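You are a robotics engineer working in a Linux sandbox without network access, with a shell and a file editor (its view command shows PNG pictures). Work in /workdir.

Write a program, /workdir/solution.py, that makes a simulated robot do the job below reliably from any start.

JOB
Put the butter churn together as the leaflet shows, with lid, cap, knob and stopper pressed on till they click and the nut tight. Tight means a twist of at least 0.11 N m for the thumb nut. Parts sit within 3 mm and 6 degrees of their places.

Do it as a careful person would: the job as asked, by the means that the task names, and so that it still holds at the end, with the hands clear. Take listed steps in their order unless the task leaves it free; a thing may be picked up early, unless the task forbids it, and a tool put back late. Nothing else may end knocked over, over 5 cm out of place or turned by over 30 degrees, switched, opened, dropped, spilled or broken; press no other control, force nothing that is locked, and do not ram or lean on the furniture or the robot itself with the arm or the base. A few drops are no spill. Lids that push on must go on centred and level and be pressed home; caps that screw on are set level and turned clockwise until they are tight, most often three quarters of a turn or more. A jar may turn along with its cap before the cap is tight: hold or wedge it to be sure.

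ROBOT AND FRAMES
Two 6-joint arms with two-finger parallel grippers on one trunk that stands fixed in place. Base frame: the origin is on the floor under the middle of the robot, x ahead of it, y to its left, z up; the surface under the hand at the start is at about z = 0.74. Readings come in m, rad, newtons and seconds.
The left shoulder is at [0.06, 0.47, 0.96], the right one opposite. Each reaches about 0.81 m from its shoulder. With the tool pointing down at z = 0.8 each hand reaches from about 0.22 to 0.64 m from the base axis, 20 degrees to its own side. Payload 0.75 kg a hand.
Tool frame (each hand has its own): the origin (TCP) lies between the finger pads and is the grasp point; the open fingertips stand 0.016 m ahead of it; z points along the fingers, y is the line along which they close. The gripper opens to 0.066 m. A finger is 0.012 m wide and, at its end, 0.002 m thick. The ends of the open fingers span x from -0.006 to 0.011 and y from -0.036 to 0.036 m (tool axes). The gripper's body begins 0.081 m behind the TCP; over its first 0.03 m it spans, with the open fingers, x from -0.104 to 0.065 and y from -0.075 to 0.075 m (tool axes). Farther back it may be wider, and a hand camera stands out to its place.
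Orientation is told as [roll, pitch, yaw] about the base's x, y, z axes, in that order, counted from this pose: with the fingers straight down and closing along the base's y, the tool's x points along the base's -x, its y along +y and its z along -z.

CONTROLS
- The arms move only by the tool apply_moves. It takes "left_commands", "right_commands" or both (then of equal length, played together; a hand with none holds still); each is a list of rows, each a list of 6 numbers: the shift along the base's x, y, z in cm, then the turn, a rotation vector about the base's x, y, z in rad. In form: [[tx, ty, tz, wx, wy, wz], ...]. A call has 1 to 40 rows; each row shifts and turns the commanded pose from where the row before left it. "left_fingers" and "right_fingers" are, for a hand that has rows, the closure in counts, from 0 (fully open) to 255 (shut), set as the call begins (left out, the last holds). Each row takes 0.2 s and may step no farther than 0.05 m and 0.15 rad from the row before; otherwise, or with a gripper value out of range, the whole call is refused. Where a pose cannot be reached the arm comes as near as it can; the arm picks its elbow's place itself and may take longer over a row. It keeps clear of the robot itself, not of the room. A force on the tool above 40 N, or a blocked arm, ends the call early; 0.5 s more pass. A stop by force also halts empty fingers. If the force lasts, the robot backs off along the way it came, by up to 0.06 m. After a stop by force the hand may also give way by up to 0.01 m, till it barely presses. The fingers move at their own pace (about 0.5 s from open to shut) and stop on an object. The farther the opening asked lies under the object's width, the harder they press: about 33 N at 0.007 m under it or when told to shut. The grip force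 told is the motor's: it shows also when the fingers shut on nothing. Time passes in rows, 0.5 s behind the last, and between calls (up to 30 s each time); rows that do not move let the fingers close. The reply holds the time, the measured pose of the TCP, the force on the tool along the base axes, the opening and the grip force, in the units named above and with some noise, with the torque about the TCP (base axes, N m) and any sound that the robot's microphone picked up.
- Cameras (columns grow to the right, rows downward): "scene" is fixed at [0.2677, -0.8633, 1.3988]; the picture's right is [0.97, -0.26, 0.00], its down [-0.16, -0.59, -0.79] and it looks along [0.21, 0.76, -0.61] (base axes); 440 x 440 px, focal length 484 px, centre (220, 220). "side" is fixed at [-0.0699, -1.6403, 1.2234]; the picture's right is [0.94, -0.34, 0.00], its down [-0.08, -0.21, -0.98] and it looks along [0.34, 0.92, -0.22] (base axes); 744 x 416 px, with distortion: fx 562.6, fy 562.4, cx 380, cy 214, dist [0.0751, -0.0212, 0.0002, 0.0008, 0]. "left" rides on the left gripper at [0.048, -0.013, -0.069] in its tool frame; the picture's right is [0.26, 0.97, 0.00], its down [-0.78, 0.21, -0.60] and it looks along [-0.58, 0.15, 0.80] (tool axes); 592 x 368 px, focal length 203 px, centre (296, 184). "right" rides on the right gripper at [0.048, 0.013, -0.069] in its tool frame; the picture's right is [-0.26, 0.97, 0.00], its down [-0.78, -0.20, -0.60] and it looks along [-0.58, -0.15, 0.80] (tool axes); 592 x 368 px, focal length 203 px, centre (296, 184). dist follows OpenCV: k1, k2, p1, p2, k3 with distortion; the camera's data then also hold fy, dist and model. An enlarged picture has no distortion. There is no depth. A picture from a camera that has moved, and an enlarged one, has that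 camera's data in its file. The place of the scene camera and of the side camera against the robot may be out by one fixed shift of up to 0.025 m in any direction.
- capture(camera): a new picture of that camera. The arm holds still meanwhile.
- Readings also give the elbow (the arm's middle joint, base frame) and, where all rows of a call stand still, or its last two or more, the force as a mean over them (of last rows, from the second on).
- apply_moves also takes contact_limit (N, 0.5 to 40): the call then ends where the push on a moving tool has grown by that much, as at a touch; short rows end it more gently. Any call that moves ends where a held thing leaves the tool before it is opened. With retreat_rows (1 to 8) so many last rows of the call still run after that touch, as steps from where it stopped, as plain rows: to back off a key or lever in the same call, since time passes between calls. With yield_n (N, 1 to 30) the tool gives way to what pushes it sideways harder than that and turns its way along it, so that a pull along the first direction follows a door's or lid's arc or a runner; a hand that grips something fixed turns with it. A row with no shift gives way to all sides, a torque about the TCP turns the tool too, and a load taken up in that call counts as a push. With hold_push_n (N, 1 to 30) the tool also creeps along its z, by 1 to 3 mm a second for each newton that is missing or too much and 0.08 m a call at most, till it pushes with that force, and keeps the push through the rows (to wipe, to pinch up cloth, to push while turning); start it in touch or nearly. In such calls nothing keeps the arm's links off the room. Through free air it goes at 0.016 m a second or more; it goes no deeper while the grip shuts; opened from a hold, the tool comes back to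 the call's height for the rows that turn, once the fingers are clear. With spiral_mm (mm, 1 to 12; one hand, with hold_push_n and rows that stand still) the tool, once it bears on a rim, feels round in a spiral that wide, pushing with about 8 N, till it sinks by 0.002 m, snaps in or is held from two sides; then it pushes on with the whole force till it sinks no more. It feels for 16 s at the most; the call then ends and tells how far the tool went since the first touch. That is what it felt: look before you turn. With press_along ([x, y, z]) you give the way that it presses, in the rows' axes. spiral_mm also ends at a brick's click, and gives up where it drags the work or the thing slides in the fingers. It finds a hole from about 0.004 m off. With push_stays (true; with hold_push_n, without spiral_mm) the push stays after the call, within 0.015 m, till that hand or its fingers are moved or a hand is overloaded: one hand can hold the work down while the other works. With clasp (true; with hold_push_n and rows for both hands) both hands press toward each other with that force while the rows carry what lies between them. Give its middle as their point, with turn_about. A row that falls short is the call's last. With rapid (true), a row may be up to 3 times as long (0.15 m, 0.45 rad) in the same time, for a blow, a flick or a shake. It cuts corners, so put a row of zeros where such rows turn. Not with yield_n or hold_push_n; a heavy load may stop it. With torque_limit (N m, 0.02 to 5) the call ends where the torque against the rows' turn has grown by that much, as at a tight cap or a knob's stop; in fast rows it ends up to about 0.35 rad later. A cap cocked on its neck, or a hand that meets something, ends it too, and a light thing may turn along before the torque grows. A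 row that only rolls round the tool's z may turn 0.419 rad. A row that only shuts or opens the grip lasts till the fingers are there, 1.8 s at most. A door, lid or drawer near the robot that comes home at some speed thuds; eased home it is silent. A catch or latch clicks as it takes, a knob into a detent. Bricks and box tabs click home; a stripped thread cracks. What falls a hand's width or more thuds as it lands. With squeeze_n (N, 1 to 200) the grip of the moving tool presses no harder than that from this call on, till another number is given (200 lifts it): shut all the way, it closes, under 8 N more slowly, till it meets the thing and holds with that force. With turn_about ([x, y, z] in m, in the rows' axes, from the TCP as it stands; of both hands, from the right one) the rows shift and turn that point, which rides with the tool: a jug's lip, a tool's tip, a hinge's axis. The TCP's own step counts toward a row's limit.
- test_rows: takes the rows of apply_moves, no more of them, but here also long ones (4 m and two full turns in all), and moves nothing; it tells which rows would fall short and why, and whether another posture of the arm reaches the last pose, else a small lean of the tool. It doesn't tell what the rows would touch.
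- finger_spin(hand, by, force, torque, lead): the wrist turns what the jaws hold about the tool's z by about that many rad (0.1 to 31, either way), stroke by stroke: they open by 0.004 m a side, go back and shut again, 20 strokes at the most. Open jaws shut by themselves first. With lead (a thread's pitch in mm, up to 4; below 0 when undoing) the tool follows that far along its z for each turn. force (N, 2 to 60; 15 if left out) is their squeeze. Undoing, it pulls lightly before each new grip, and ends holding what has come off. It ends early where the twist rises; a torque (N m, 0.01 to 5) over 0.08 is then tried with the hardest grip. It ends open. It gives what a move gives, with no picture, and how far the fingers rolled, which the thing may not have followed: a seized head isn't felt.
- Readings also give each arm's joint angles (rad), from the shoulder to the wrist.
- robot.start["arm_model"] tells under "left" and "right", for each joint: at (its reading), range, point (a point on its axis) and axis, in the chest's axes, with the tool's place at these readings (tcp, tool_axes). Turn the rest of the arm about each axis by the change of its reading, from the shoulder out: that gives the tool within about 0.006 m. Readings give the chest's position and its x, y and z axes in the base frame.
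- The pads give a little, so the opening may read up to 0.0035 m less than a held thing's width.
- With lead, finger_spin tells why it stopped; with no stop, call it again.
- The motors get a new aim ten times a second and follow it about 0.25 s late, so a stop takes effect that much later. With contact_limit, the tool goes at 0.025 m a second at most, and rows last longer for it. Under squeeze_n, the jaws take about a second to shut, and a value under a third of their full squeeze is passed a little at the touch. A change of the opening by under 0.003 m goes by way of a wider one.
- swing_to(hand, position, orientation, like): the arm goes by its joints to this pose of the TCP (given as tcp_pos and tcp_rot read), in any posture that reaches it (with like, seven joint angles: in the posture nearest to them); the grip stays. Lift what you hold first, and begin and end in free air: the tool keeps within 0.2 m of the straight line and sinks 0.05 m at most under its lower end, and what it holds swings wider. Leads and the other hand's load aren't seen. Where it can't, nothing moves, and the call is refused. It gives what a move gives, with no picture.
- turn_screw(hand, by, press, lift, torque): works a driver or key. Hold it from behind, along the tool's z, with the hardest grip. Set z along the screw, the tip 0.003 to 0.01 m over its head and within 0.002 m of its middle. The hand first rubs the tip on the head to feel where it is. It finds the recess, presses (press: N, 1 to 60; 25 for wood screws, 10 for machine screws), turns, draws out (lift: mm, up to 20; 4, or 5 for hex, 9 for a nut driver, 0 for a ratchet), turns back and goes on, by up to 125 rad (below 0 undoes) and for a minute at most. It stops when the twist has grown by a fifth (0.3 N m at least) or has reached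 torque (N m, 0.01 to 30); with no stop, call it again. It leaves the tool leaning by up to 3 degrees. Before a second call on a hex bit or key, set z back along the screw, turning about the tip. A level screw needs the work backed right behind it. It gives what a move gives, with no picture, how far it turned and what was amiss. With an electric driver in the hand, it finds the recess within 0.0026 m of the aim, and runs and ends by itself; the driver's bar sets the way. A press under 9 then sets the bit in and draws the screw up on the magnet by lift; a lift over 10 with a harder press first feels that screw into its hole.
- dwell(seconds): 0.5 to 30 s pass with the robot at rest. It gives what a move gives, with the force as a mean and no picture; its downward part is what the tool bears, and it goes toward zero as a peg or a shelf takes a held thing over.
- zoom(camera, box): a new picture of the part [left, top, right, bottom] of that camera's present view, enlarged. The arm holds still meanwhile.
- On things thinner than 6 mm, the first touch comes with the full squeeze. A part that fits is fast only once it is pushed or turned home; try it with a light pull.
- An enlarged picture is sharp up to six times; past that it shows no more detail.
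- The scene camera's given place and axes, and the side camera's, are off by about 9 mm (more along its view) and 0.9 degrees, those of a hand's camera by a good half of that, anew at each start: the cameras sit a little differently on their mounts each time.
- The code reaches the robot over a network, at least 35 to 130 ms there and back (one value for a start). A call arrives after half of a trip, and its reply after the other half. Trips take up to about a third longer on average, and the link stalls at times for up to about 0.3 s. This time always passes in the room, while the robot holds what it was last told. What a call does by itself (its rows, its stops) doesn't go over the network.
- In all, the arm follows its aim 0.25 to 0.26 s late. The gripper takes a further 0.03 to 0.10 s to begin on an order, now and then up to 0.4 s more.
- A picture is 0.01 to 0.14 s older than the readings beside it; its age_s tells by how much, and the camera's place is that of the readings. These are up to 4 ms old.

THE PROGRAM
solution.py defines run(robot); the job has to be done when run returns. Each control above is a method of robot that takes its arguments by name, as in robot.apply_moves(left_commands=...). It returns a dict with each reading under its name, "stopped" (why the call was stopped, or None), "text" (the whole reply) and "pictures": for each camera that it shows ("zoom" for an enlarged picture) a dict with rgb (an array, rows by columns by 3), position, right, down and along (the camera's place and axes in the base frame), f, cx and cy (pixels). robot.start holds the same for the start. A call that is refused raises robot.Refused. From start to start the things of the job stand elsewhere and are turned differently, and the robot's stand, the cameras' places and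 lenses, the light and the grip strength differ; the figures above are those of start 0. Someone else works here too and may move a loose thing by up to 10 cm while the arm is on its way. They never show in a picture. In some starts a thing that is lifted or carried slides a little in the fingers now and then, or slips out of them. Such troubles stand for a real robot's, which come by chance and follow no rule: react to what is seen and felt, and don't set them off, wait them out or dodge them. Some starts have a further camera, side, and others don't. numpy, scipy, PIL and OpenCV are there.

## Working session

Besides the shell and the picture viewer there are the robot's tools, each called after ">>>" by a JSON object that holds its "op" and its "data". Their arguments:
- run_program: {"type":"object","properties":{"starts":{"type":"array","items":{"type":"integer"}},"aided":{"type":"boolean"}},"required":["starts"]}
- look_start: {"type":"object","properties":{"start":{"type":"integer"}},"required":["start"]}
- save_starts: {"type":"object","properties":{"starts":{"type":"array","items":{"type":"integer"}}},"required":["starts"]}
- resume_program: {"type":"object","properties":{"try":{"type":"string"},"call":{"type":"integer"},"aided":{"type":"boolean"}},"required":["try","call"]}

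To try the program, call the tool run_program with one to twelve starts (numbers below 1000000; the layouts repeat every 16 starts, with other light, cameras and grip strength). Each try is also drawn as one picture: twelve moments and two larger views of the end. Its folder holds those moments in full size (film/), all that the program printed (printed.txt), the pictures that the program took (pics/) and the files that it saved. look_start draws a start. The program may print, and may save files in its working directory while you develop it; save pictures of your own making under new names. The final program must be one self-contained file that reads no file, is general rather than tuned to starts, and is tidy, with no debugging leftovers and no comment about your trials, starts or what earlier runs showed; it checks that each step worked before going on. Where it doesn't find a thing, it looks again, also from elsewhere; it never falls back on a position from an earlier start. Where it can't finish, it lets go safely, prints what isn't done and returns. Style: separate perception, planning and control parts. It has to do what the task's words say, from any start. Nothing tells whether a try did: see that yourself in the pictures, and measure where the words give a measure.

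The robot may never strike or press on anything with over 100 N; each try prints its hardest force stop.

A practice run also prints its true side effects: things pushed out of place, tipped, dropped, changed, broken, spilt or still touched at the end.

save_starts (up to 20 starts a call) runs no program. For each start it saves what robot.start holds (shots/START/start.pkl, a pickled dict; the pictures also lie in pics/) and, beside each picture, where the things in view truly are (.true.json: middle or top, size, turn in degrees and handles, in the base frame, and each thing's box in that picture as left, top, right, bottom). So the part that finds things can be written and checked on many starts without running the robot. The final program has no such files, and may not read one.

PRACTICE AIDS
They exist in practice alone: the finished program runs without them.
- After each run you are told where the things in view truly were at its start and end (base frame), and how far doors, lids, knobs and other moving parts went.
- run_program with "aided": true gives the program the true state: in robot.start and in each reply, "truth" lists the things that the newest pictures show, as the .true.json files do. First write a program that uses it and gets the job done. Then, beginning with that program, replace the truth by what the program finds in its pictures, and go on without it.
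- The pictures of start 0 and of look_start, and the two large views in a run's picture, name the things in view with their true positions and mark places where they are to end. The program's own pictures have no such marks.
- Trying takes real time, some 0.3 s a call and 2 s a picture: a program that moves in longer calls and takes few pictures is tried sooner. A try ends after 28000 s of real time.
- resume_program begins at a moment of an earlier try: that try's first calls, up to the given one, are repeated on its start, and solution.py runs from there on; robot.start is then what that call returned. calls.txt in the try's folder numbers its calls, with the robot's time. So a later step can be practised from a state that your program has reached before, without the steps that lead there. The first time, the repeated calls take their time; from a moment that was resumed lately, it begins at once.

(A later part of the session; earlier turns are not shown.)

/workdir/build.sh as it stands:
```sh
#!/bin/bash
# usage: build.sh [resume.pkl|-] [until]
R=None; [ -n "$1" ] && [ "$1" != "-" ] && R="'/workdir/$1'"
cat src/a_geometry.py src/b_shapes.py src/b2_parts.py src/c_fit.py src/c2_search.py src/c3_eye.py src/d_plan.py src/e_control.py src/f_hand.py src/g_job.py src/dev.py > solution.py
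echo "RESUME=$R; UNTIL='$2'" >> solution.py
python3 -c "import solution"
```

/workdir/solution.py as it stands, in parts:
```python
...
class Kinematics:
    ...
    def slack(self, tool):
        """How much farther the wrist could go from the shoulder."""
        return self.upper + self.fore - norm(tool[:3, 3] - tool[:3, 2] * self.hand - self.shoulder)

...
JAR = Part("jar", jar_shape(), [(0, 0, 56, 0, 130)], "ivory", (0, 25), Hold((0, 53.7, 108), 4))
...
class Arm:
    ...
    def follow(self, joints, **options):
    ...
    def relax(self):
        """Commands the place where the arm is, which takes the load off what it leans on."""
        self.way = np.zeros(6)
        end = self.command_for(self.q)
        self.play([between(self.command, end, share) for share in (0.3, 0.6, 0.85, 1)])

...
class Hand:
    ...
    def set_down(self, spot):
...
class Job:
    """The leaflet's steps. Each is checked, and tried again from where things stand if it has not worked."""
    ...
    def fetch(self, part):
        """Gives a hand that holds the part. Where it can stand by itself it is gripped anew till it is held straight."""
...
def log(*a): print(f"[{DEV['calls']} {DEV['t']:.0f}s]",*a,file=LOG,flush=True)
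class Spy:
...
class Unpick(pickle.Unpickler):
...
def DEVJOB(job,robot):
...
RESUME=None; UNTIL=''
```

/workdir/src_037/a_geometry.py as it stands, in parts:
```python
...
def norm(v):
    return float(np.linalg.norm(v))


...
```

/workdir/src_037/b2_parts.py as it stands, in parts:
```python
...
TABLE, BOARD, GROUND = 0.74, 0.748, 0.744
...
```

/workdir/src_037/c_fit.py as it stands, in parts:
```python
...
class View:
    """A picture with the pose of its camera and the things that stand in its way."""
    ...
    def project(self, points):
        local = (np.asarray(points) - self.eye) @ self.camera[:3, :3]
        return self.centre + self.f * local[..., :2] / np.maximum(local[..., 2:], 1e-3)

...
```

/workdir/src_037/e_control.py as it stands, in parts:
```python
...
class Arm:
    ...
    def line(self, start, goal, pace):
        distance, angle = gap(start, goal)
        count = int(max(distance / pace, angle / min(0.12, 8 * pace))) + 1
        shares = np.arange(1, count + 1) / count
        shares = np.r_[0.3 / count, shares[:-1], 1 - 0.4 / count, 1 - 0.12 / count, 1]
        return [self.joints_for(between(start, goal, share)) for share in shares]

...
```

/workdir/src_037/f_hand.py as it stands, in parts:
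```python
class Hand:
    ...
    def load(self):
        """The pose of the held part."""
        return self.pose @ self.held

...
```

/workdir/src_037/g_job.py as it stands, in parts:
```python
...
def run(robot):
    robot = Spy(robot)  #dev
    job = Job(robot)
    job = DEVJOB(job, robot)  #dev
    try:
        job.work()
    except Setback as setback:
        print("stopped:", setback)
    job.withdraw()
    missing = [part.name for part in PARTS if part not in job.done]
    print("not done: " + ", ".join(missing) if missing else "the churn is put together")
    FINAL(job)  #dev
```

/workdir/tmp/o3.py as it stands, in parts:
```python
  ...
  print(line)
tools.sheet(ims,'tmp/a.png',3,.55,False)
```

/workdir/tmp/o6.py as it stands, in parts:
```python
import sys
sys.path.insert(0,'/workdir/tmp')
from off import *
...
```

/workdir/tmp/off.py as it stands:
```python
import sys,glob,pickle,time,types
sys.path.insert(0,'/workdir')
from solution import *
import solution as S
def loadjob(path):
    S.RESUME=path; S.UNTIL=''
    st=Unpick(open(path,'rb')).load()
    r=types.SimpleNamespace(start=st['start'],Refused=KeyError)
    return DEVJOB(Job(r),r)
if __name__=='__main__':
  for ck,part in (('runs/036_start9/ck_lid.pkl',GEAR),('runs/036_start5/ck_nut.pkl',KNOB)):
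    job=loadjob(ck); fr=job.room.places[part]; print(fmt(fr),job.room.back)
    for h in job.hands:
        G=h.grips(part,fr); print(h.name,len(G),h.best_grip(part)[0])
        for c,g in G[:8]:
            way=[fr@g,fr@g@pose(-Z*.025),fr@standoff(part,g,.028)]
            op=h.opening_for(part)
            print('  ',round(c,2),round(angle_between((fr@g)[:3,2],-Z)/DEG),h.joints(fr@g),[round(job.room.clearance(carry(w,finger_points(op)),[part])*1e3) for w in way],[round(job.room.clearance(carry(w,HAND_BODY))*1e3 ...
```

```bash
cd /workdir; for s in 3 5 7 8 9 11; do echo "## $s"; grep -A9 "SETBACK" runs/037_start$s/log.txt | grep "SETBACK" | cut -c1-150 | head -4;  grep -c "miss" runs/037_start$s/log.txt; done; grep -B14 "does not come" runs/037_start9/log.txt | cut -c1-150; sed -n '/===== gear/,/===== cap/p' runs/037_start3/log.txt | grep -v "truth [^g]" | sed -n '8,70p' | cut -c1-150
```

```text
## 3
[262 459s] SETBACK the gear is not where it was
66
## 5
88
## 7
[62 95s] SETBACK the jar is not where it was
[81 122s] SETBACK stopped in row 8 (left hand): the force on the tool passed its limit at 40 N (the readings are from after the stop); the commanded p
[457 688s] SETBACK stopped in row 22 (right hand): the held thing left the tool; the commanded pose is now the measured one
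[496 760s] SETBACK the nut is not where it was
74
## 8
[278 381s] SETBACK the right hand has no room there
[282 389s] SETBACK the right hand has no room there
[286 395s] SETBACK the right hand has no room there
[289 401s] SETBACK the right hand has no room there
27
## 9
[64 100s] SETBACK the jar is not where it was
[205 314s] SETBACK the gear is not where it was
[414 590s] SETBACK the right hand does not come to its place
[619 966s] SETBACK the right hand has no room there
87
## 11
[476 771s] SETBACK the wheel has shifted
[486 785s] SETBACK the wheel has shifted
[496 799s] SETBACK the wheel has shifted
[532 847s] SETBACK the wheel has shifted
56
[401 573s]    truth wheel [0.262, 0.033, 0.901] -47.0 tilt 0 [0.878, 0.924]
[402 573s]   load 0.74 0.93 [ 0.5 -0.1 20.7] tilt 179.1 yaw -168.0 0.0249 v135
[404 578s] track lid 0.72 0.92 n225 [290.3  46.7 862.7] tilt 0.1 yaw -178.1 v136
[404 578s]   miss [-1.71 -0.43 -1.27] 0.2
[406 580s] track lid 0.71 0.94 n217 [290.2  46.6 863.1] tilt 0.2 yaw -178.1 v137
[406 580s]   miss [-0.04 -1.33  0.46] 0.3
[408 583s] track lid 0.73 0.94 n220 [290.1  47.  862.9] tilt 0.1 yaw -178.1 v138
[408 583s]   miss [0.88 1.34 0.39] 0.0
[410 585s] track lid 0.72 0.91 n223 [290.3  46.5 862.7] tilt 0.2 yaw -178.1 v139
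[410 585s]   miss [-0.   -2.84 -0.48] 0.0
[412 588s] track lid 0.73 0.95 n217 [290.1  46.9 862.7] tilt 0.2 yaw -178.1 v140
[412 588s]   miss [0.23 1.33 3.06] 0.2
[414 590s] track lid 0.74 0.93 n219 [290.4  46.6 862.7] tilt 0.2 yaw -178.1 v141
[414 590s]   miss [-0.94 -2.02 -1.2 ] 0.2
[414 590s] SETBACK the right hand does not come to its place
[276 477s] sight gear 0.78 0.68 n205 td0.13 [ 640.5 -308.3  744.6] tilt 1.3 yaw 35.3 v71
[283 480s] sight gear 0.82 0.74 n197 td0.09 [ 641.2 -306.9  745. ] tilt 0.5 yaw 35.5 v74
[285 483s] sight gear 0.80 0.75 n192 td0.11 [ 641.1 -306.6  745.2] tilt 0.2 yaw 35.6 v75
[285 483s]   miss [-0.29 -0.71 -1.35] 0.1
[287 485s] sight gear 0.82 0.77 n193 td0.10 [ 640.9 -306.8  745.3] tilt 0.1 yaw 35.6 v76
[287 485s]   miss [ 0.46 -0.73  1.53] 0.2
[289 488s] sight gear 0.82 0.76 n193 td0.11 [ 641.1 -306.7  744.8] tilt 0.2 yaw 35.6 v77
[289 488s]   miss [-0.45 -0.29 -0.69] 0.4
[291 491s]   gripped 0.0255 33.2 [ 4.4  0.3 20.1] tilt 164.7 yaw -179.8 [ 0.25  0.99  0.98  0.07  0.96 -0.41]
[293 493s]   load 0.83 0.70 [ 2.8 -0.2 18.1] tilt 165.0 yaw -179.9 0.0255 v78
[296 503s]   load 0.84 1.00 [ 2.9 -0.2 18. ] tilt 164.9 yaw -179.8 0.0255 v79
[298 507s]   lower 5.0 [-0.57  0.35 18.53] [0.2 2.  5.2]
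[299 509s]   lower 5.0 [-0.22  0.4  14.63] [-1.   0.5 11.7]
[300 511s]   lower 5.0 [ 1.51  1.63 14.55] [-5.5 -3.2 23.3]
[305 516s] sight gear 0.81 0.95 n199 td0.11 [ 302.  -248.1  738. ] tilt 1.1 yaw 45.0 v80
[309 518s] sight gear 0.84 1.00 n210 td0.14 [ 304.7 -251.5  738.7] tilt 0.2 yaw 44.6 v82
[313 521s] sight gear 0.81 0.95 n205 td0.13 [ 303.5 -250.8  739.3] tilt 0.4 yaw 44.9 v83
[315 524s] sight gear 0.79 0.97 n200 td0.12 [ 303.1 -250.5  739.2] tilt 0.3 yaw 44.9 v84
[315 524s]   miss [ 0.33 -0.63 -1.17] 0.3
[317 527s]   gripped 0.0253 32.8 [ 2.7  0.6 19.7] tilt 179.8 yaw 179.8 [ 0.74  0.41  2.16 -0.03  0.6  -0.02]
[319 529s]   load 0.76 0.91 [ 3.1 -0.1 18.7] tilt 179.6 yaw 180.0 0.0253 v85
[321 538s] sight lid 0.75 0.97 n452 td0.07 [298.7  -1.1 862.5] tilt 0.9 yaw -177.8 v86
[322 538s] sight lid 0.75 0.99 n451 td0.04 [297.1  -1.4 862.7] tilt 0.0 yaw -177.8 v87
[323 538s]   load 0.76 0.79 [ 3.1 -0.1 18.7] tilt 179.7 yaw 179.9 0.0253 v88
[325 542s] track lid 0.73 0.99 n427 [297.   -1.  862.9] tilt 0.0 yaw -177.5 v89
[325 542s]   miss [ 0.89 -0.6   0.52] 0.2
[327 544s] track lid 0.74 0.97 n426 [296.8  -1.  862.6] tilt 0.1 yaw -177.5 v90
[327 544s]   miss [0.21 0.03 0.85] 0.3
[328 544s]   load 0.77 0.74 [ 3.  -0.1 18.9] tilt 179.7 yaw 179.9 0.0253 v91
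[329 546s]   lower 8.0 [-0.6  -0.11 13.97] [2.  3.4 5.7]
[330 549s]   lower 8.0 [-0.82 -0.24  8.38] [-0.5  0.1  3.9]
[331 551s]   lower 8.0 [-0.39 -0.26  2.48] [2.3 3.  5.4]
[332 553s]   lower 4.5 [-0.29  0.04  0.68] [2.9 2.9 7.1]
[333 554s]   lower 2.7 [-0.29  0.04  0.68] [1.5 1.7 7.3]
[334 554s]   load 0.74 0.71 [ 3.1 -0.1 18.9] tilt 179.8 yaw 179.9 0.0253 v92
[335 554s] track lid 0.71 0.94 n389 [296.7  -1.1 862.8] tilt 0.0 yaw -177.5 v93
[335 554s]   REL gear [-0.6  0.1  0.2] tilt 0.3 yaw 0.3
[335 554s]    truth gear [0.291, 0.001, 0.883] 46.0 tilt 0 [0.878, 0.887]
[339 560s] track lid 0.74 0.99 n447 [297.2  -1.1 862.8] tilt 0.0 yaw -177.6 v94
[340 560s]   INSPECT gear 0.77 0.86 n199 [-0.3  0.  -0.2] tilt 1.2 yaw -136.1 v95
[340 560s]    truth gear [0.292, 0.001, 0.883] 46.0 tilt 1 [0.877, 0.888]
[340 560s] CHECKPOINT gear call 340 cpu 68
[340 560s] ===== cap
```

```bash
cd /workdir; grep -A9 "SETBACK the \(jar\|gear\)" runs/037_start9/log.txt runs/037_start7/log.txt | grep "truth \(jar\|gear\)\|SETBACK" | cut -c15-150; grep -B3 "SETBACK the \(jar\|gear\)" runs/037_start9/log.txt | cut -c1-150; cat > tmp/top.py <<'EOF'
import sys
sys.path.insert(0,'/workdir/tmp')
from off import *
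ims=[]
for run in sys.argv[1:]:
    fs=sorted(glob.glob(run+'/s*.pkl'))
    best=min(fs,key=lambda f:norm(pickle.load(open(f,'rb'))['patch'][:2]-(0.27,0)))
    d=pickle.load(open(best,'rb')); v=View(dict(rgb=d['rgb'],f=d['f'],cx=d['centre'][0]+.5,cy=d['centre'][1]+.5),d['camera'])
    xs=np.arange(0.45,0.05,-.001); ys=np.arange(.2,-.2,-.001)
    P=np.dstack([*np.meshgrid(xs,ys,indexing='ij'),np.full((400,400),TABLE)])
    im=cv2.remap(v.rgb,v.project(P).astype(np.float32),None,cv2.INTER_LINEAR)
    for x in (.15,.2,.25,.3): r=int((.45-x)*1000); cv2.line(im,(0,r),(40,r),(255,0,0)); cv2.putText(im,str(x),(42,r),0,.5,(255,0,0))
    ims.append(im)
cv2.imwrite('tmp/a.png',np.hstack(ims)[...,::-1])
EOF
python3 tmp/top.py runs/034_start0 runs/034_start3 runs/035_start9
```

```text
9/log.txt:[64 100s] SETBACK the jar is not where it was
9/log.txt-[64 100s]    truth jar [0.492, 0.166, 0.805] -39.0 tilt 0 [0.74, 0.87]
9/log.txt-[64 100s]    truth gear [0.679, 0.17, 0.745] 120.0 tilt 0 [0.74, 0.749]
9/log.txt:[205 314s] SETBACK the gear is not where it was
9/log.txt-[205 314s]    truth jar [0.289, 0.043, 0.805] -69.0 tilt 0 [0.74, 0.87]
9/log.txt-[205 314s]    truth gear [0.306, 0.251, 0.745] -92.0 tilt 0 [0.74, 0.749]
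7/log.txt:[62 95s] SETBACK the jar is not where it was
7/log.txt-[62 95s]    truth jar [0.538, 0.043, 0.805] 126.0 tilt 0 [0.74, 0.87]
7/log.txt-[62 95s]    truth gear [0.545, -0.136, 0.753] 2.0 tilt 0 [0.748, 0.757]
[56 84s] ===== jar
[60 96s] sight jar 0.85 0.77 n685 td0.02 [486.1 106.9 740.4] tilt 3.2 yaw -1.2 v4
[64 100s] sight jar 0.08 0.75 n530 td0.11 [474.6 108.4 737.6] tilt 2.6 yaw -1.2 v6
[64 100s] SETBACK the jar is not where it was
--
[199 307s]   lower 5.0 [ 0.25  2.46 17.58] [-8.2  9.7  5.8]
[200 309s]   lower 5.0 [ 0.69  2.06 16.77] [-9.7 11.1 15.2]
[205 314s] sight gear 0.27 0.77 n192 td0.13 [306.4 241.8 740.2] tilt 6.7 yaw -177.9 v57
[205 314s] SETBACK the gear is not where it was
```

View /workdir/tmp/a.png

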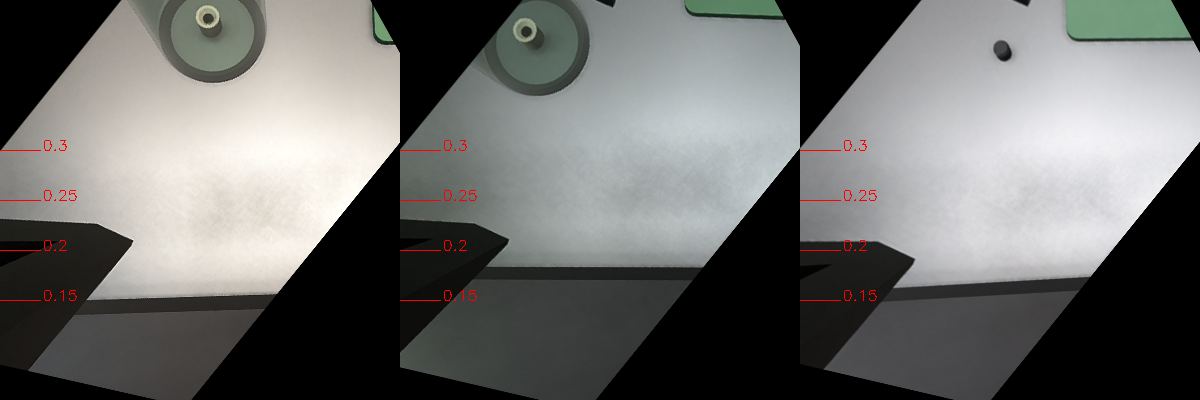

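```bash
cd /workdir; cat > tmp/exp_a.py <<'EOF'

def run(robot):
    robot=Spy(robot); job=DEVJOB(Job(robot),robot)
    hand=job.fetch(JAR); arm=hand.arm
    def say(t): log(t,arm.q,'slack',round(hand.body.slack(arm.tool)*1e3),'F',arm.force,round(norm(arm.force),1), 'M',arm.reply['left_moment'])
    say('picked')
    def go(t,joints):
        try: arm.follow(joints); say(t)
        except Setback as e: say(t+' STOP '+str(e)[:20])
    arm.relax(); say('relaxed')
    q0=arm.q.copy()
    def seg(dq,n): 
        a=arm.q.copy(); return [a+np.array(dq)*k/n for k in range(1,n+1)]
    for n in (6,):
        go('shoulder up',seg([0,-.1,0,0,.1,0],n)); arm.relax(); say('relaxed')
        go('elbow in',seg([0,0,.1,0,-.1,0],n)); arm.relax(); say('relaxed')
        go('elbow out',seg([0,0,-.1,0,.1,0],n)); arm.relax(); say('relaxed')
    for n in (20,10,5,3):
        go(f'both in {n}',seg([0,-.1,.2,0,-.1,0],n))
        go(f'both out {n}',seg([0,.1,-.2,0,.1,0],n))
    go('waist',seg([-.2,0,0,0,0,0],5)); go('waist',seg([.2,0,0,0,0,0],5))
    for k in range(6): go('in',seg([0,-.05,.1,0,-.05,0],4))
    hand.set_down((0.3,0.1))
    a=arm.q.copy(); q1=q0+[0,-.15,0,0,0.15,0]
    go('empty',[a+(q1-a)*k/12 for k in range(1,13)])
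    go('shoulder up',seg([0,-.1,0,0,.1,0],6))
    for n in (10,3):
        go(f'both in {n}',seg([0,-.1,.2,0,-.1,0],n))
        go(f'both out {n}',seg([0,.1,-.2,0,.1,0],n))
EOF
./build.sh runs/037_start12/ck_survey.pkl; cat tmp/exp_a.py >> solution.py; grep CHECKPOINT runs/037_start12/log.txt
```

```text
[59 86s] CHECKPOINT survey call 59 cpu 11
```

>>> {"op": "resume_program", "data": {"try": "037_start12", "call": 59, "aided": true}}

```text
start 12: the program crashed; ended at 86 s after 0 calls; force stops 0; side effects: none; picture: runs/038_start12/film.png
truly, at the start (base frame, m): churn jar middle [0.504, 0.036, 0.805], turned -143.0 degrees; churn paddle middle [0.586, 0.393, 0.822], turned 170.0 degrees; small gear middle [0.463, -0.389, 0.753], turned -38.0 degrees; crank wheel middle [0.567, -0.54, 0.765], turned -55.0 degrees; churn lid middle [0.442, 0.372, 0.777], turned 112.0 degrees; shaft cap middle [0.635, -0.129, 0.746], turned 125.0 degrees; thumb nut middle [0.682, -0.42, 0.754], turned -143.0 degrees; crank knob middle [0.447, -0.099, 0.756], turned 84.0 degrees; filler stopper middle [0.601, -0.329, 0.759], turned -166.0 degrees; parts board middle [0.543, 0.299, 0.753], turned -96.0 degrees; parts board middle [0.553, -0.361, 0.744], turned -86.0 degrees
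truly, at the end (base frame, m): churn jar middle [0.504, 0.036, 0.805], turned -143.0 degrees; churn paddle middle [0.586, 0.393, 0.822], turned 170.0 degrees; small gear middle [0.463, -0.389, 0.753], turned -38.0 degrees; crank wheel middle [0.567, -0.54, 0.765], turned -55.0 degrees; churn lid middle [0.442, 0.372, 0.777], turned 112.0 degrees; shaft cap middle [0.635, -0.129, 0.746], turned 125.0 degrees; thumb nut middle [0.682, -0.42, 0.754], turned -143.0 degrees; crank knob middle [0.447, -0.099, 0.756], turned 84.0 degrees; filler stopper middle [0.601, -0.329, 0.759], turned -166.0 degrees; parts board middle [0.553, -0.361, 0.744], turned -86.0 degrees; parts board middle [0.543, 0.299, 0.753], turned -96.0 degrees
Traceback (most recent call last):
  File "solution.py", line 2370, in run
    robot=Spy(robot); job=DEVJOB(Job(robot),robot)
                                 ~~~^^^^^^^
  File "solution.py", line 1863, in __init__
    self.hands = [Hand(self.link, name, self.room) for name in ("left", "right")]
                  ~~~~^^^^^^^^^^^^^^^^^^^^^^^^^^^^
  File "solution.py", line 1428, in __init__
    self.camera = HandCamera(robot, self.arm)
                  ~~~~~~~~~~^^^^^^^^^^^^^^^^^
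  File "solution.py", line 951, in __init__
    self.blank = View(robot.start["pictures"][arm.hand])
                      ~~~~~~~~~~~~~~~~~~~~~~~^^^^^^^^^^
KeyError: 'left'
```

```bash
cd /workdir; python3 - <<'EOF'
p='src/g_job.py'; s=open(p).read()
s=s.replace("""    job = Job(robot)
    job = DEVJOB(job, robot)  #dev
""","""    if RESUME: robot.start = Unpick(open(RESUME, 'rb')).load()['start']  #dev
    job = Job(robot)
    job = DEVJOB(job, robot)  #dev
""")
open(p,'w').write(s)
EOF
sed -i 's/job=DEVJOB(Job(robot),robot)/job=DEVJOB(None,robot)/' tmp/exp_a.py; ./build.sh runs/037_start12/ck_survey.pkl; cat tmp/exp_a.py >> solution.py
```

```text
(no output)
```

>>> {"op": "resume_program", "data": {"try": "037_start12", "call": 59, "aided": true}}

```text
start 12: the program crashed; ended at 150 s after 37 calls; force stops 6, the hardest at 40 N; side effects: churn base is still touched; picture: runs/039_start12/film.png
truly, at the start (base frame, m): churn jar middle [0.504, 0.036, 0.805], turned -143.0 degrees; churn paddle middle [0.586, 0.393, 0.822], turned 170.0 degrees; small gear middle [0.463, -0.389, 0.753], turned -38.0 degrees; crank wheel middle [0.567, -0.54, 0.765], turned -55.0 degrees; churn lid middle [0.442, 0.372, 0.777], turned 112.0 degrees; shaft cap middle [0.635, -0.129, 0.746], turned 125.0 degrees; thumb nut middle [0.682, -0.42, 0.754], turned -143.0 degrees; crank knob middle [0.447, -0.099, 0.756], turned 84.0 degrees; filler stopper middle [0.601, -0.329, 0.759], turned -166.0 degrees; parts board middle [0.543, 0.299, 0.753], turned -96.0 degrees; parts board middle [0.553, -0.361, 0.744], turned -86.0 degrees
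truly, at the end (base frame, m): churn jar middle [0.519, 0.075, 0.818], turned -143.0 degrees; churn paddle middle [0.586, 0.393, 0.822], turned 170.0 degrees; small gear middle [0.463, -0.389, 0.753], turned -38.0 degrees; crank wheel middle [0.567, -0.54, 0.765], turned -55.0 degrees; churn lid middle [0.442, 0.372, 0.777], turned 112.0 degrees; shaft cap middle [0.635, -0.129, 0.746], turned 125.0 degrees; thumb nut middle [0.682, -0.42, 0.754], turned -143.0 degrees; crank knob middle [0.447, -0.099, 0.756], turned 84.0 degrees; filler stopper middle [0.601, -0.329, 0.759], turned -166.0 degrees; parts board middle [0.543, 0.299, 0.753], turned -96.0 degrees; leaflet middle [0.828, -0.027, 0.873], turned -91.0 degrees; parts board middle [0.553, -0.361, 0.744], turned -86.0 degrees
Traceback (most recent call last):
  File "solution.py", line 2391, in run
    hand.set_down((0.3,0.1))
    ~~~~~~~~~~~~~^^^^^^^^^^^
  File "solution.py", line 1748, in set_down
    self.travel(shifted(frame, Z * 0.025) @ inverse(self.held))
    ~~~~~~~~~~~^^^^^^^^^^^^^^^^^^^^^^^^^^^^^^^^^^^^^^^^^^^^^^^^
  File "solution.py", line 1470, in travel
    self.arm.follow([(2 * self.arm.q + joints[0]) / 3] + joints[:-1] + ending, opening=opening)
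    ~~~~~~~~~~~~~~~^^^^^^^^^^^^^^^^^^^^^^^^^^^^^^^^^^^^^^^^^^^^^^^^^^^^^^^^^^^^^^^^^^^^^^^^^^^^
  File "solution.py", line 1352, in follow
    return self.play(commands, **options)
           ~~~~~~~~~^^^^^^^^^^^^^^^^^^^^^
  File "solution.py", line 1341, in play
    raise Setback(self.reply["stopped"])
<run_path>.Setback: stopped in row 6 (left hand): the force on the tool passed its limit at 40 N (the readings are from after the stop); the commanded pose is now the measured one
```

```bash
cd /workdir; grep -v "  > " runs/039_start12/log.txt | cut -c1-170 | tail -26
```

```text
[70 107s]   gripped 0.0032 28.3 [  1.7 -53.4 125.4] tilt 179.5 yaw -135.6 [-0.78  0.87  0.85  0.    1.39 -1.59]
[72 109s]   load 0.82 1.00 [  4.1 -53.6 122.1] tilt 179.6 yaw -135.6 0.0032 v8
[72 109s] picked [-0.78  0.87  0.81  0.    1.46 -1.59] slack 28 F [ -0.2   1.1 -13.5] 13.5 M [0.06, -0.07, -0.01]
[73 111s] relaxed [-0.78  0.87  0.81 -0.    1.46 -1.59] slack 28 F [-14.3  14.1  -6.3] 21.0 M [0.06, 0.01, 0.04]
[74 112s] shoulder up STOP stopped in row 5 (le [-0.77  0.87  0.81 -0.01  1.52 -1.59] slack 29 F [ 4.3 -3.8 -1.1] 5.8 M [0.33, 0.43, 0.0]
[75 114s] relaxed [-0.77  0.87  0.81 -0.01  1.52 -1.59] slack 28 F [ -4.4   3.3 -10.5] 11.9 M [0.06, -0.13, 0.03]
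[76 115s] elbow in [-0.77  0.84  0.9  -0.01  1.43 -1.58] slack 38 F [  9.9 -10.7  10.4] 17.9 M [0.24, 0.17, 0.04]
[77 117s] relaxed [-0.77  0.84  0.9  -0.01  1.44 -1.58] slack 37 F [-7.6  7.7 -9.8] 14.6 M [0.0, -0.18, 0.01]
[78 119s] elbow out [-0.78  0.83  0.79 -0.    1.54 -1.59] slack 27 F [-12.3  12.8 -11. ] 20.9 M [0.06, -0.06, 0.0]
[79 120s] relaxed [-0.78  0.83  0.78 -0.    1.55 -1.58] slack 26 F [-13.1  12.3 -10.6] 20.9 M [0.04, -0.05, 0.02]
[80 122s] both in 20 STOP stopped in row 7 (le [-0.77  0.83  0.81 -0.    1.53 -1.58] slack 29 F [-11.7  11.1  -6. ] 17.2 M [-0.05, 0.02, 0.04]
[81 127s] both out 20 [-0.78  0.94  0.57  0.    1.66 -1.59] slack 10 F [-23.3  22.2  -9.3] 33.5 M [0.0, -0.01, 0.0]
[82 128s] both in 10 STOP stopped in row 5 (le [-0.77  0.94  0.6   0.    1.65 -1.59] slack 12 F [-19.6  20.  -10. ] 29.7 M [-0.03, 0.02, 0.01]
[83 131s] both out 10 [-0.77  1.05  0.33  0.    1.78 -1.59] slack 1 F [-13.7  13.7  -6.8] 20.5 M [0.01, 0.0, -0.02]
[84 132s] both in 5 STOP stopped in row 5 (le [-0.77  1.07  0.4   0.    1.74 -1.59] slack 3 F [-15.2  14.1  -6.3] 21.7 M [0.02, -0.02, 0.0]
[85 134s] both out 5 [-0.77  1.13  0.29  0.01  1.82 -1.59] slack 1 F [-9.5  9.7 -4.9] 14.4 M [-0.06, 0.01, -0.01]
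[86 136s] both in 3 STOP stopped in row 3 (le [-0.77  1.07  0.43  0.01  1.75 -1.59] slack 4 F [-16.9  16.8  -3.1] 24.0 M [-0.3, -0.27, 0.03]
[87 137s] both out 3 [-0.78  1.16  0.26  0.01  1.85 -1.59] slack 0 F [-8.3  8.6 -1.7] 12.1 M [-0.5, -0.31, 0.02]
[88 138s] waist [-0.95  1.15  0.26  0.03  1.84 -1.6 ] slack 0 F [5.2 0.5 3.3] 6.2 M [0.36, -0.21, 0.2]
[89 140s] waist [-0.75  1.16  0.24  0.03  1.86 -1.59] slack 0 F [-3.8  4.6 -4.3] 7.4 M [0.14, 0.4, -0.02]
[90 141s] in [-0.75  1.17  0.22  0.03  1.87 -1.59] slack 0 F [  3.4  -3.4 -11.4] 12.4 M [-0.03, 0.13, 0.01]
[91 143s] in [-0.75  1.17  0.22  0.03  1.87 -1.59] slack 0 F [  3.1  -3.9 -10.1] 11.3 M [0.09, 0.23, 0.05]
[92 144s] in [-0.75  1.18  0.2   0.03  1.88 -1.59] slack 0 F [  2.4  -2.8 -11.5] 12.1 M [0.21, 0.38, 0.01]
[93 146s] in [-0.75  1.16  0.24  0.03  1.86 -1.59] slack 0 F [  0.4  -0.1 -10.3] 10.3 M [0.13, 0.4, -0.01]
[94 147s] in [-0.75  1.12  0.32  0.03  1.83 -1.59] slack 1 F [ 16.  -14.7  -8.2] 23.2 M [0.27, 0.5, 0.01]
[95 148s] in [-0.75  1.09  0.39  0.03  1.79 -1.59] slack 3 F [ 22.7 -20.5  -6.1] 31.2 M [0.25, 0.35, 0.05]
```

```bash
cd /workdir; for s in 3 5 9 11; do echo "## $s"; grep "INSPECT \(cap\|knob\|stopper\)\|tighten\|stroke\|press " runs/037_start$s/log.txt | cut -c1-140;  grep "INSPECT nut" runs/037_start$s/log.txt | cut -c1-100 | tail -2; done
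```

```text
## 3
[248 440s]   press 10 [-0.21 -1.98 17.41] [295.3  -2.6 890.8]
[410 647s]   INSPECT cap 0.94 0.56 n122 [-0.2 -0.3 -0. ] tilt 0.1 yaw -15.3 v117
[413 647s]   INSPECT cap 0.93 0.58 n122 [-0.2 -0.3 -0. ] tilt 0.1 yaw -15.3 v119
[556 896s]   stroke False 2.865798526338475 0.04612932114536599
[568 927s]   stroke False 2.860074521507213 0.06886415809298346
[580 961s]   stroke False 2.844384622306028 0.08754953556434425
[592 994s]   stroke False 2.86029788608493 0.03953407655590397
[604 1028s]   stroke False 2.8496172400261606 0.06557707416524779
[616 1067s]   stroke False 2.8570890288808988 0.0752552347807231
[629 1090s]   stroke True -2.42132690449771 -0.16845595531553287
[638 1100s]   tighten [0.11 0.17 0.18 0.15 0.18 0.22 0.27 0.23] 0.0247
[707 1214s]   press 6 [-5.33 11.68  4.8 ] [283.6  29.4 935.6]
[713 1221s]   INSPECT knob 0.91 0.99 n161 [-0.4 -0.3  0.9] tilt 0.9 yaw 120.2 v224
[715 1221s]   INSPECT knob 0.92 0.99 n161 [ 0.  -0.4  0.7] tilt 1.3 yaw 120.2 v226
[753 1275s]   press 6 [-1.83 -2.91  8.08] [327.6  -3.8 906.7]
[759 1282s]   INSPECT stopper 0.67 1.00 n151 [-0.1  0.   0.7] tilt 0.2 yaw 164.5 v245
[761 1282s]   INSPECT stopper 0.67 1.00 n151 [-0.1 -0.   0.6] tilt 0.2 yaw 164.5 v247
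[621 1078s]   INSPECT nut 0.80 1.00 n188 [-0.6  0.   0.5] tilt 0.2 yaw -120.2 v196
[647 1114s]   INSPECT nut 0.73 1.00 n188 [-0.8 -0.4  0.6] tilt 0.4 yaw -120.2 v201
## 5
[163 255s]   press 10 [-3.28  8.85 11.95] [285.1 -12.1 894.7]
[164 257s]   press 14 [-1.25  4.16 17.25] [285.2 -11.8 893.4]
[278 381s]   INSPECT cap 0.95 0.58 n122 [ 0.1 -0.2  0.2] tilt 0.1 yaw -149.5 v89
[281 381s]   INSPECT cap 0.92 0.56 n122 [ 0.2 -0.1  0.2] tilt 0.2 yaw -149.5 v91
[395 563s]   stroke False 2.856075793226626 0.022019294825811497
[405 592s]   stroke False 2.8487882208503206 0.06254704946764826
[415 624s]   stroke False 2.847085614852426 0.11464641269386466
[427 654s]   stroke False 2.8415488533710787 0.07916343285935744
[447 694s]   stroke False 2.847486629557309 0.02001250257082488
[457 731s]   stroke False 2.849484307497573 0.06254144466565296
[466 749s]   stroke True -2.4015349264566432 -0.15858315263430067
[473 756s]   tighten [0.16 0.18 0.2  0.21 0.25 0.27] 0.0246
[556 879s]   INSPECT knob 0.90 0.97 n163 [-0.6 -0.9  1.1] tilt 1.0 yaw 105.1 v196
[558 879s]   INSPECT knob 0.91 0.95 n163 [-0.4 -0.8  1. ] tilt 1.2 yaw 105.1 v198
[628 981s]   INSPECT stopper 0.64 1.00 n152 [-0.2 -0.   0.7] tilt 0.9 yaw 1.0 v224
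[630 981s]   INSPECT stopper 0.62 1.00 n152 [-0.2  0.   0.8] tilt 0.9 yaw 1.0 v226
[462 741s]   INSPECT nut 0.77 0.96 n189 [-0.5 -0.   0.3] tilt 0.4 yaw -90.6 v165
[482 770s]   INSPECT nut 0.71 1.00 n188 [ 0.1 -0.5 -0.4] tilt 0.9 yaw -90.6 v168
## 9
[172 266s]   press 10 [ 1.94 -5.82 16.66] [291.1  41.9 895.3]
[292 426s]   press 6 [ -6.64 -15.36   3.99] [291.3  44.6 908. ]
[299 432s]   INSPECT cap 0.93 0.65 n121 [-0.1 -0.   0. ] tilt 0.0 yaw 119.9 v92
[302 432s]   INSPECT cap 0.92 0.68 n121 [-0.1  0.  -0. ] tilt 0.1 yaw 119.9 v94
[464 686s]   stroke False 2.857182081781774 0.020546641321163087
[482 725s]   stroke False 2.856806640575745 0.024487924703690798
[498 757s]   stroke False 2.8528916727161864 0.04954386279333651
[514 791s]   stroke False 2.8403532864203327 0.01903132142107394
[530 823s]   stroke False 2.845222863782613 0.06880461605695692
[546 866s]   stroke True 2.5009787813158684 -0.20086849753769453
[551 872s]   tighten [0.16 0.2  0.26 0.24] 0.0248
[600 942s]   INSPECT knob 0.85 1.00 n153 [-0.6  0.4 -4.4] tilt 2.3 yaw 72.3 v213
[602 942s]   INSPECT knob 0.84 1.00 n152 [-1.  -0.3 -2.5] tilt 2.7 yaw 72.3 v215
[535 833s]   INSPECT nut 0.71 0.98 n187 [0.  0.6 0.7] tilt 0.4 yaw -61.3 v189
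[560 886s]   INSPECT nut 0.76 1.00 n187 [-0.1  0.2  0.6] tilt 0.6 yaw -61.3 v195
## 11
[234 324s]   INSPECT cap 0.95 0.57 n122 [ 0.2 -0.1 -1.1] tilt 0.1 yaw -150.1 v74
[237 324s]   INSPECT cap 0.94 0.65 n122 [ 0.2 -0.2 -1.1] tilt 0.1 yaw -150.1 v76
[329 482s]   stroke False 2.843952690782852 0.012911984714309238
[345 516s]   stroke False 2.8519551419165214 0.009404039314366763
[357 546s]   stroke False 2.8446706780741455 0.013928906501678513
[369 577s]   stroke False 2.841279618821786 0.04358923409691426
[381 607s]   stroke False 2.8436039063756846 0.02231986823063404
[393 638s]   stroke False 2.8576002284804973 0.09107955562396712
[404 666s]   stroke True -0.42039169659676023 -0.14873114534046847
[413 675s]   tighten [0.15 0.13 0.19 0.23 0.21 0.23 0.25 0.26] 0.0249
[398 648s]   INSPECT nut 0.77 0.99 n188 [-0.4 -0.2  0.6] tilt 0.6 yaw 15.1 v139
[422 689s]   INSPECT nut 0.72 1.00 n187 [-0.1  0.5  0.4] tilt 0.2 yaw 15.1 v143
```

```bash
cd /workdir; for s in 11 8 3; do echo "## $s"; sed -n '/===== lid/,/===== gear/p' runs/037_start$s/log.txt | grep "lower\|HEARD\|REL\|truth lid\|press\|truth paddle" | cut -c1-160; done; grep -h "truth lid" runs/037_start11/log.txt | tail -3;  grep -h "truth lid" runs/037_start3/log.txt | tail -3
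```

```text
## 11
[136 199s]    truth paddle [0.289, 0.001, 0.822] -55.0 tilt 0 [0.748, 0.896]
[145 215s]   lower 8.0 [-1.54 -0.56  4.65] [ 1.9 -2.3  3.1]
[146 217s]   lower 6.7 [-2.   -1.81  1.53] [ 2.7 -9.  11.2]
[147 218s]   lower 3.5 [-2.13 -1.75  1.6 ] [-0.2 -1.9  9.2]
[148 218s]   REL lid [-0.13 -0.74 -6.3 ] [286.4  -6.6 865. ] tilt 1.0 yaw -179.9
[148 218s]    truth lid [0.289, 0.001, 0.892] -176.0 tilt 1 [0.862, 0.921]
[148 218s]    truth paddle [0.289, 0.001, 0.822] -55.0 tilt 0 [0.748, 0.896]
[150 222s]   > apply_moves None HEARD snap
[153 224s]    truth paddle [0.289, 0.001, 0.822] -55.0 tilt 0 [0.748, 0.896]
[153 224s]    truth lid [0.29, 0.001, 0.892] -176.0 tilt 0 [0.863, 0.921]
## 8
[151 231s]    truth paddle [0.292, -0.003, 0.822] -48.0 tilt 0 [0.748, 0.896]
[161 249s]   lower 8.0 [ 0.44 -0.71  5.12] [ 1.7 -2.7  4.3]
[162 251s]   lower 7.1 [ 1.01 -2.33  3.77] [ 2.8 -6.2 13.9]
[163 251s]   REL lid [ 2.02 -0.87 -3.96] [292.7   2.4 862.9] tilt 1.3 yaw -179.6
[163 251s]    truth lid [0.292, -0.004, 0.892] 180.0 tilt 1 [0.862, 0.922]
[163 251s]    truth paddle [0.292, -0.003, 0.822] -48.0 tilt 0 [0.748, 0.896]
[165 254s]   > apply_moves None HEARD snap
[168 256s]    truth paddle [0.292, -0.003, 0.822] -48.0 tilt 0 [0.748, 0.896]
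[168 256s]    truth lid [0.292, -0.004, 0.892] -180.0 tilt 0 [0.863, 0.921]
## 3
[225 402s]    truth paddle [0.292, 0.002, 0.822] -43.0 tilt 0 [0.748, 0.896]
[235 420s]   lower 8.0 [1.84 0.21 6.2 ] [-1.3  4.6  2. ]
[236 422s]   lower 8.0 [ 1.84 -1.28  4.88] [ 1.3 -4.8 14.2]
[237 422s]   REL lid [ 0.89  0.75 -3.37] [291.7  -0.4 859.7] tilt 1.0 yaw -177.9
[237 422s]    truth lid [0.292, 0.001, 0.892] -178.0 tilt 1 [0.862, 0.922]
[237 422s]    truth paddle [0.292, 0.002, 0.822] -43.0 tilt 0 [0.748, 0.896]
[248 440s]   > apply_moves None HEARD snap
[248 440s]   press 10 [-0.21 -1.98 17.41] [295.3  -2.6 890.8]
[252 444s]    truth paddle [0.292, 0.002, 0.822] -43.0 tilt 0 [0.748, 0.896]
[252 444s]    truth lid [0.292, 0.002, 0.891] -178.0 tilt 0 [0.862, 0.92]
[542 861s]    truth lid [0.287, 0.002, 0.892] -177.0 tilt 0 [0.863, 0.921]
[552 874s]    truth lid [0.287, 0.002, 0.892] -177.0 tilt 0 [0.863, 0.921]
[589 924s]    truth lid [0.287, 0.002, 0.892] -177.0 tilt 0 [0.863, 0.921]
[252 444s]    truth lid [0.292, 0.002, 0.891] -178.0 tilt 0 [0.862, 0.92]
[262 459s]    truth lid [0.292, 0.002, 0.891] -178.0 tilt 0 [0.862, 0.92]
[639 1100s]    truth lid [0.289, -0.001, 0.892] -177.0 tilt 1 [0.862, 0.922]
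```

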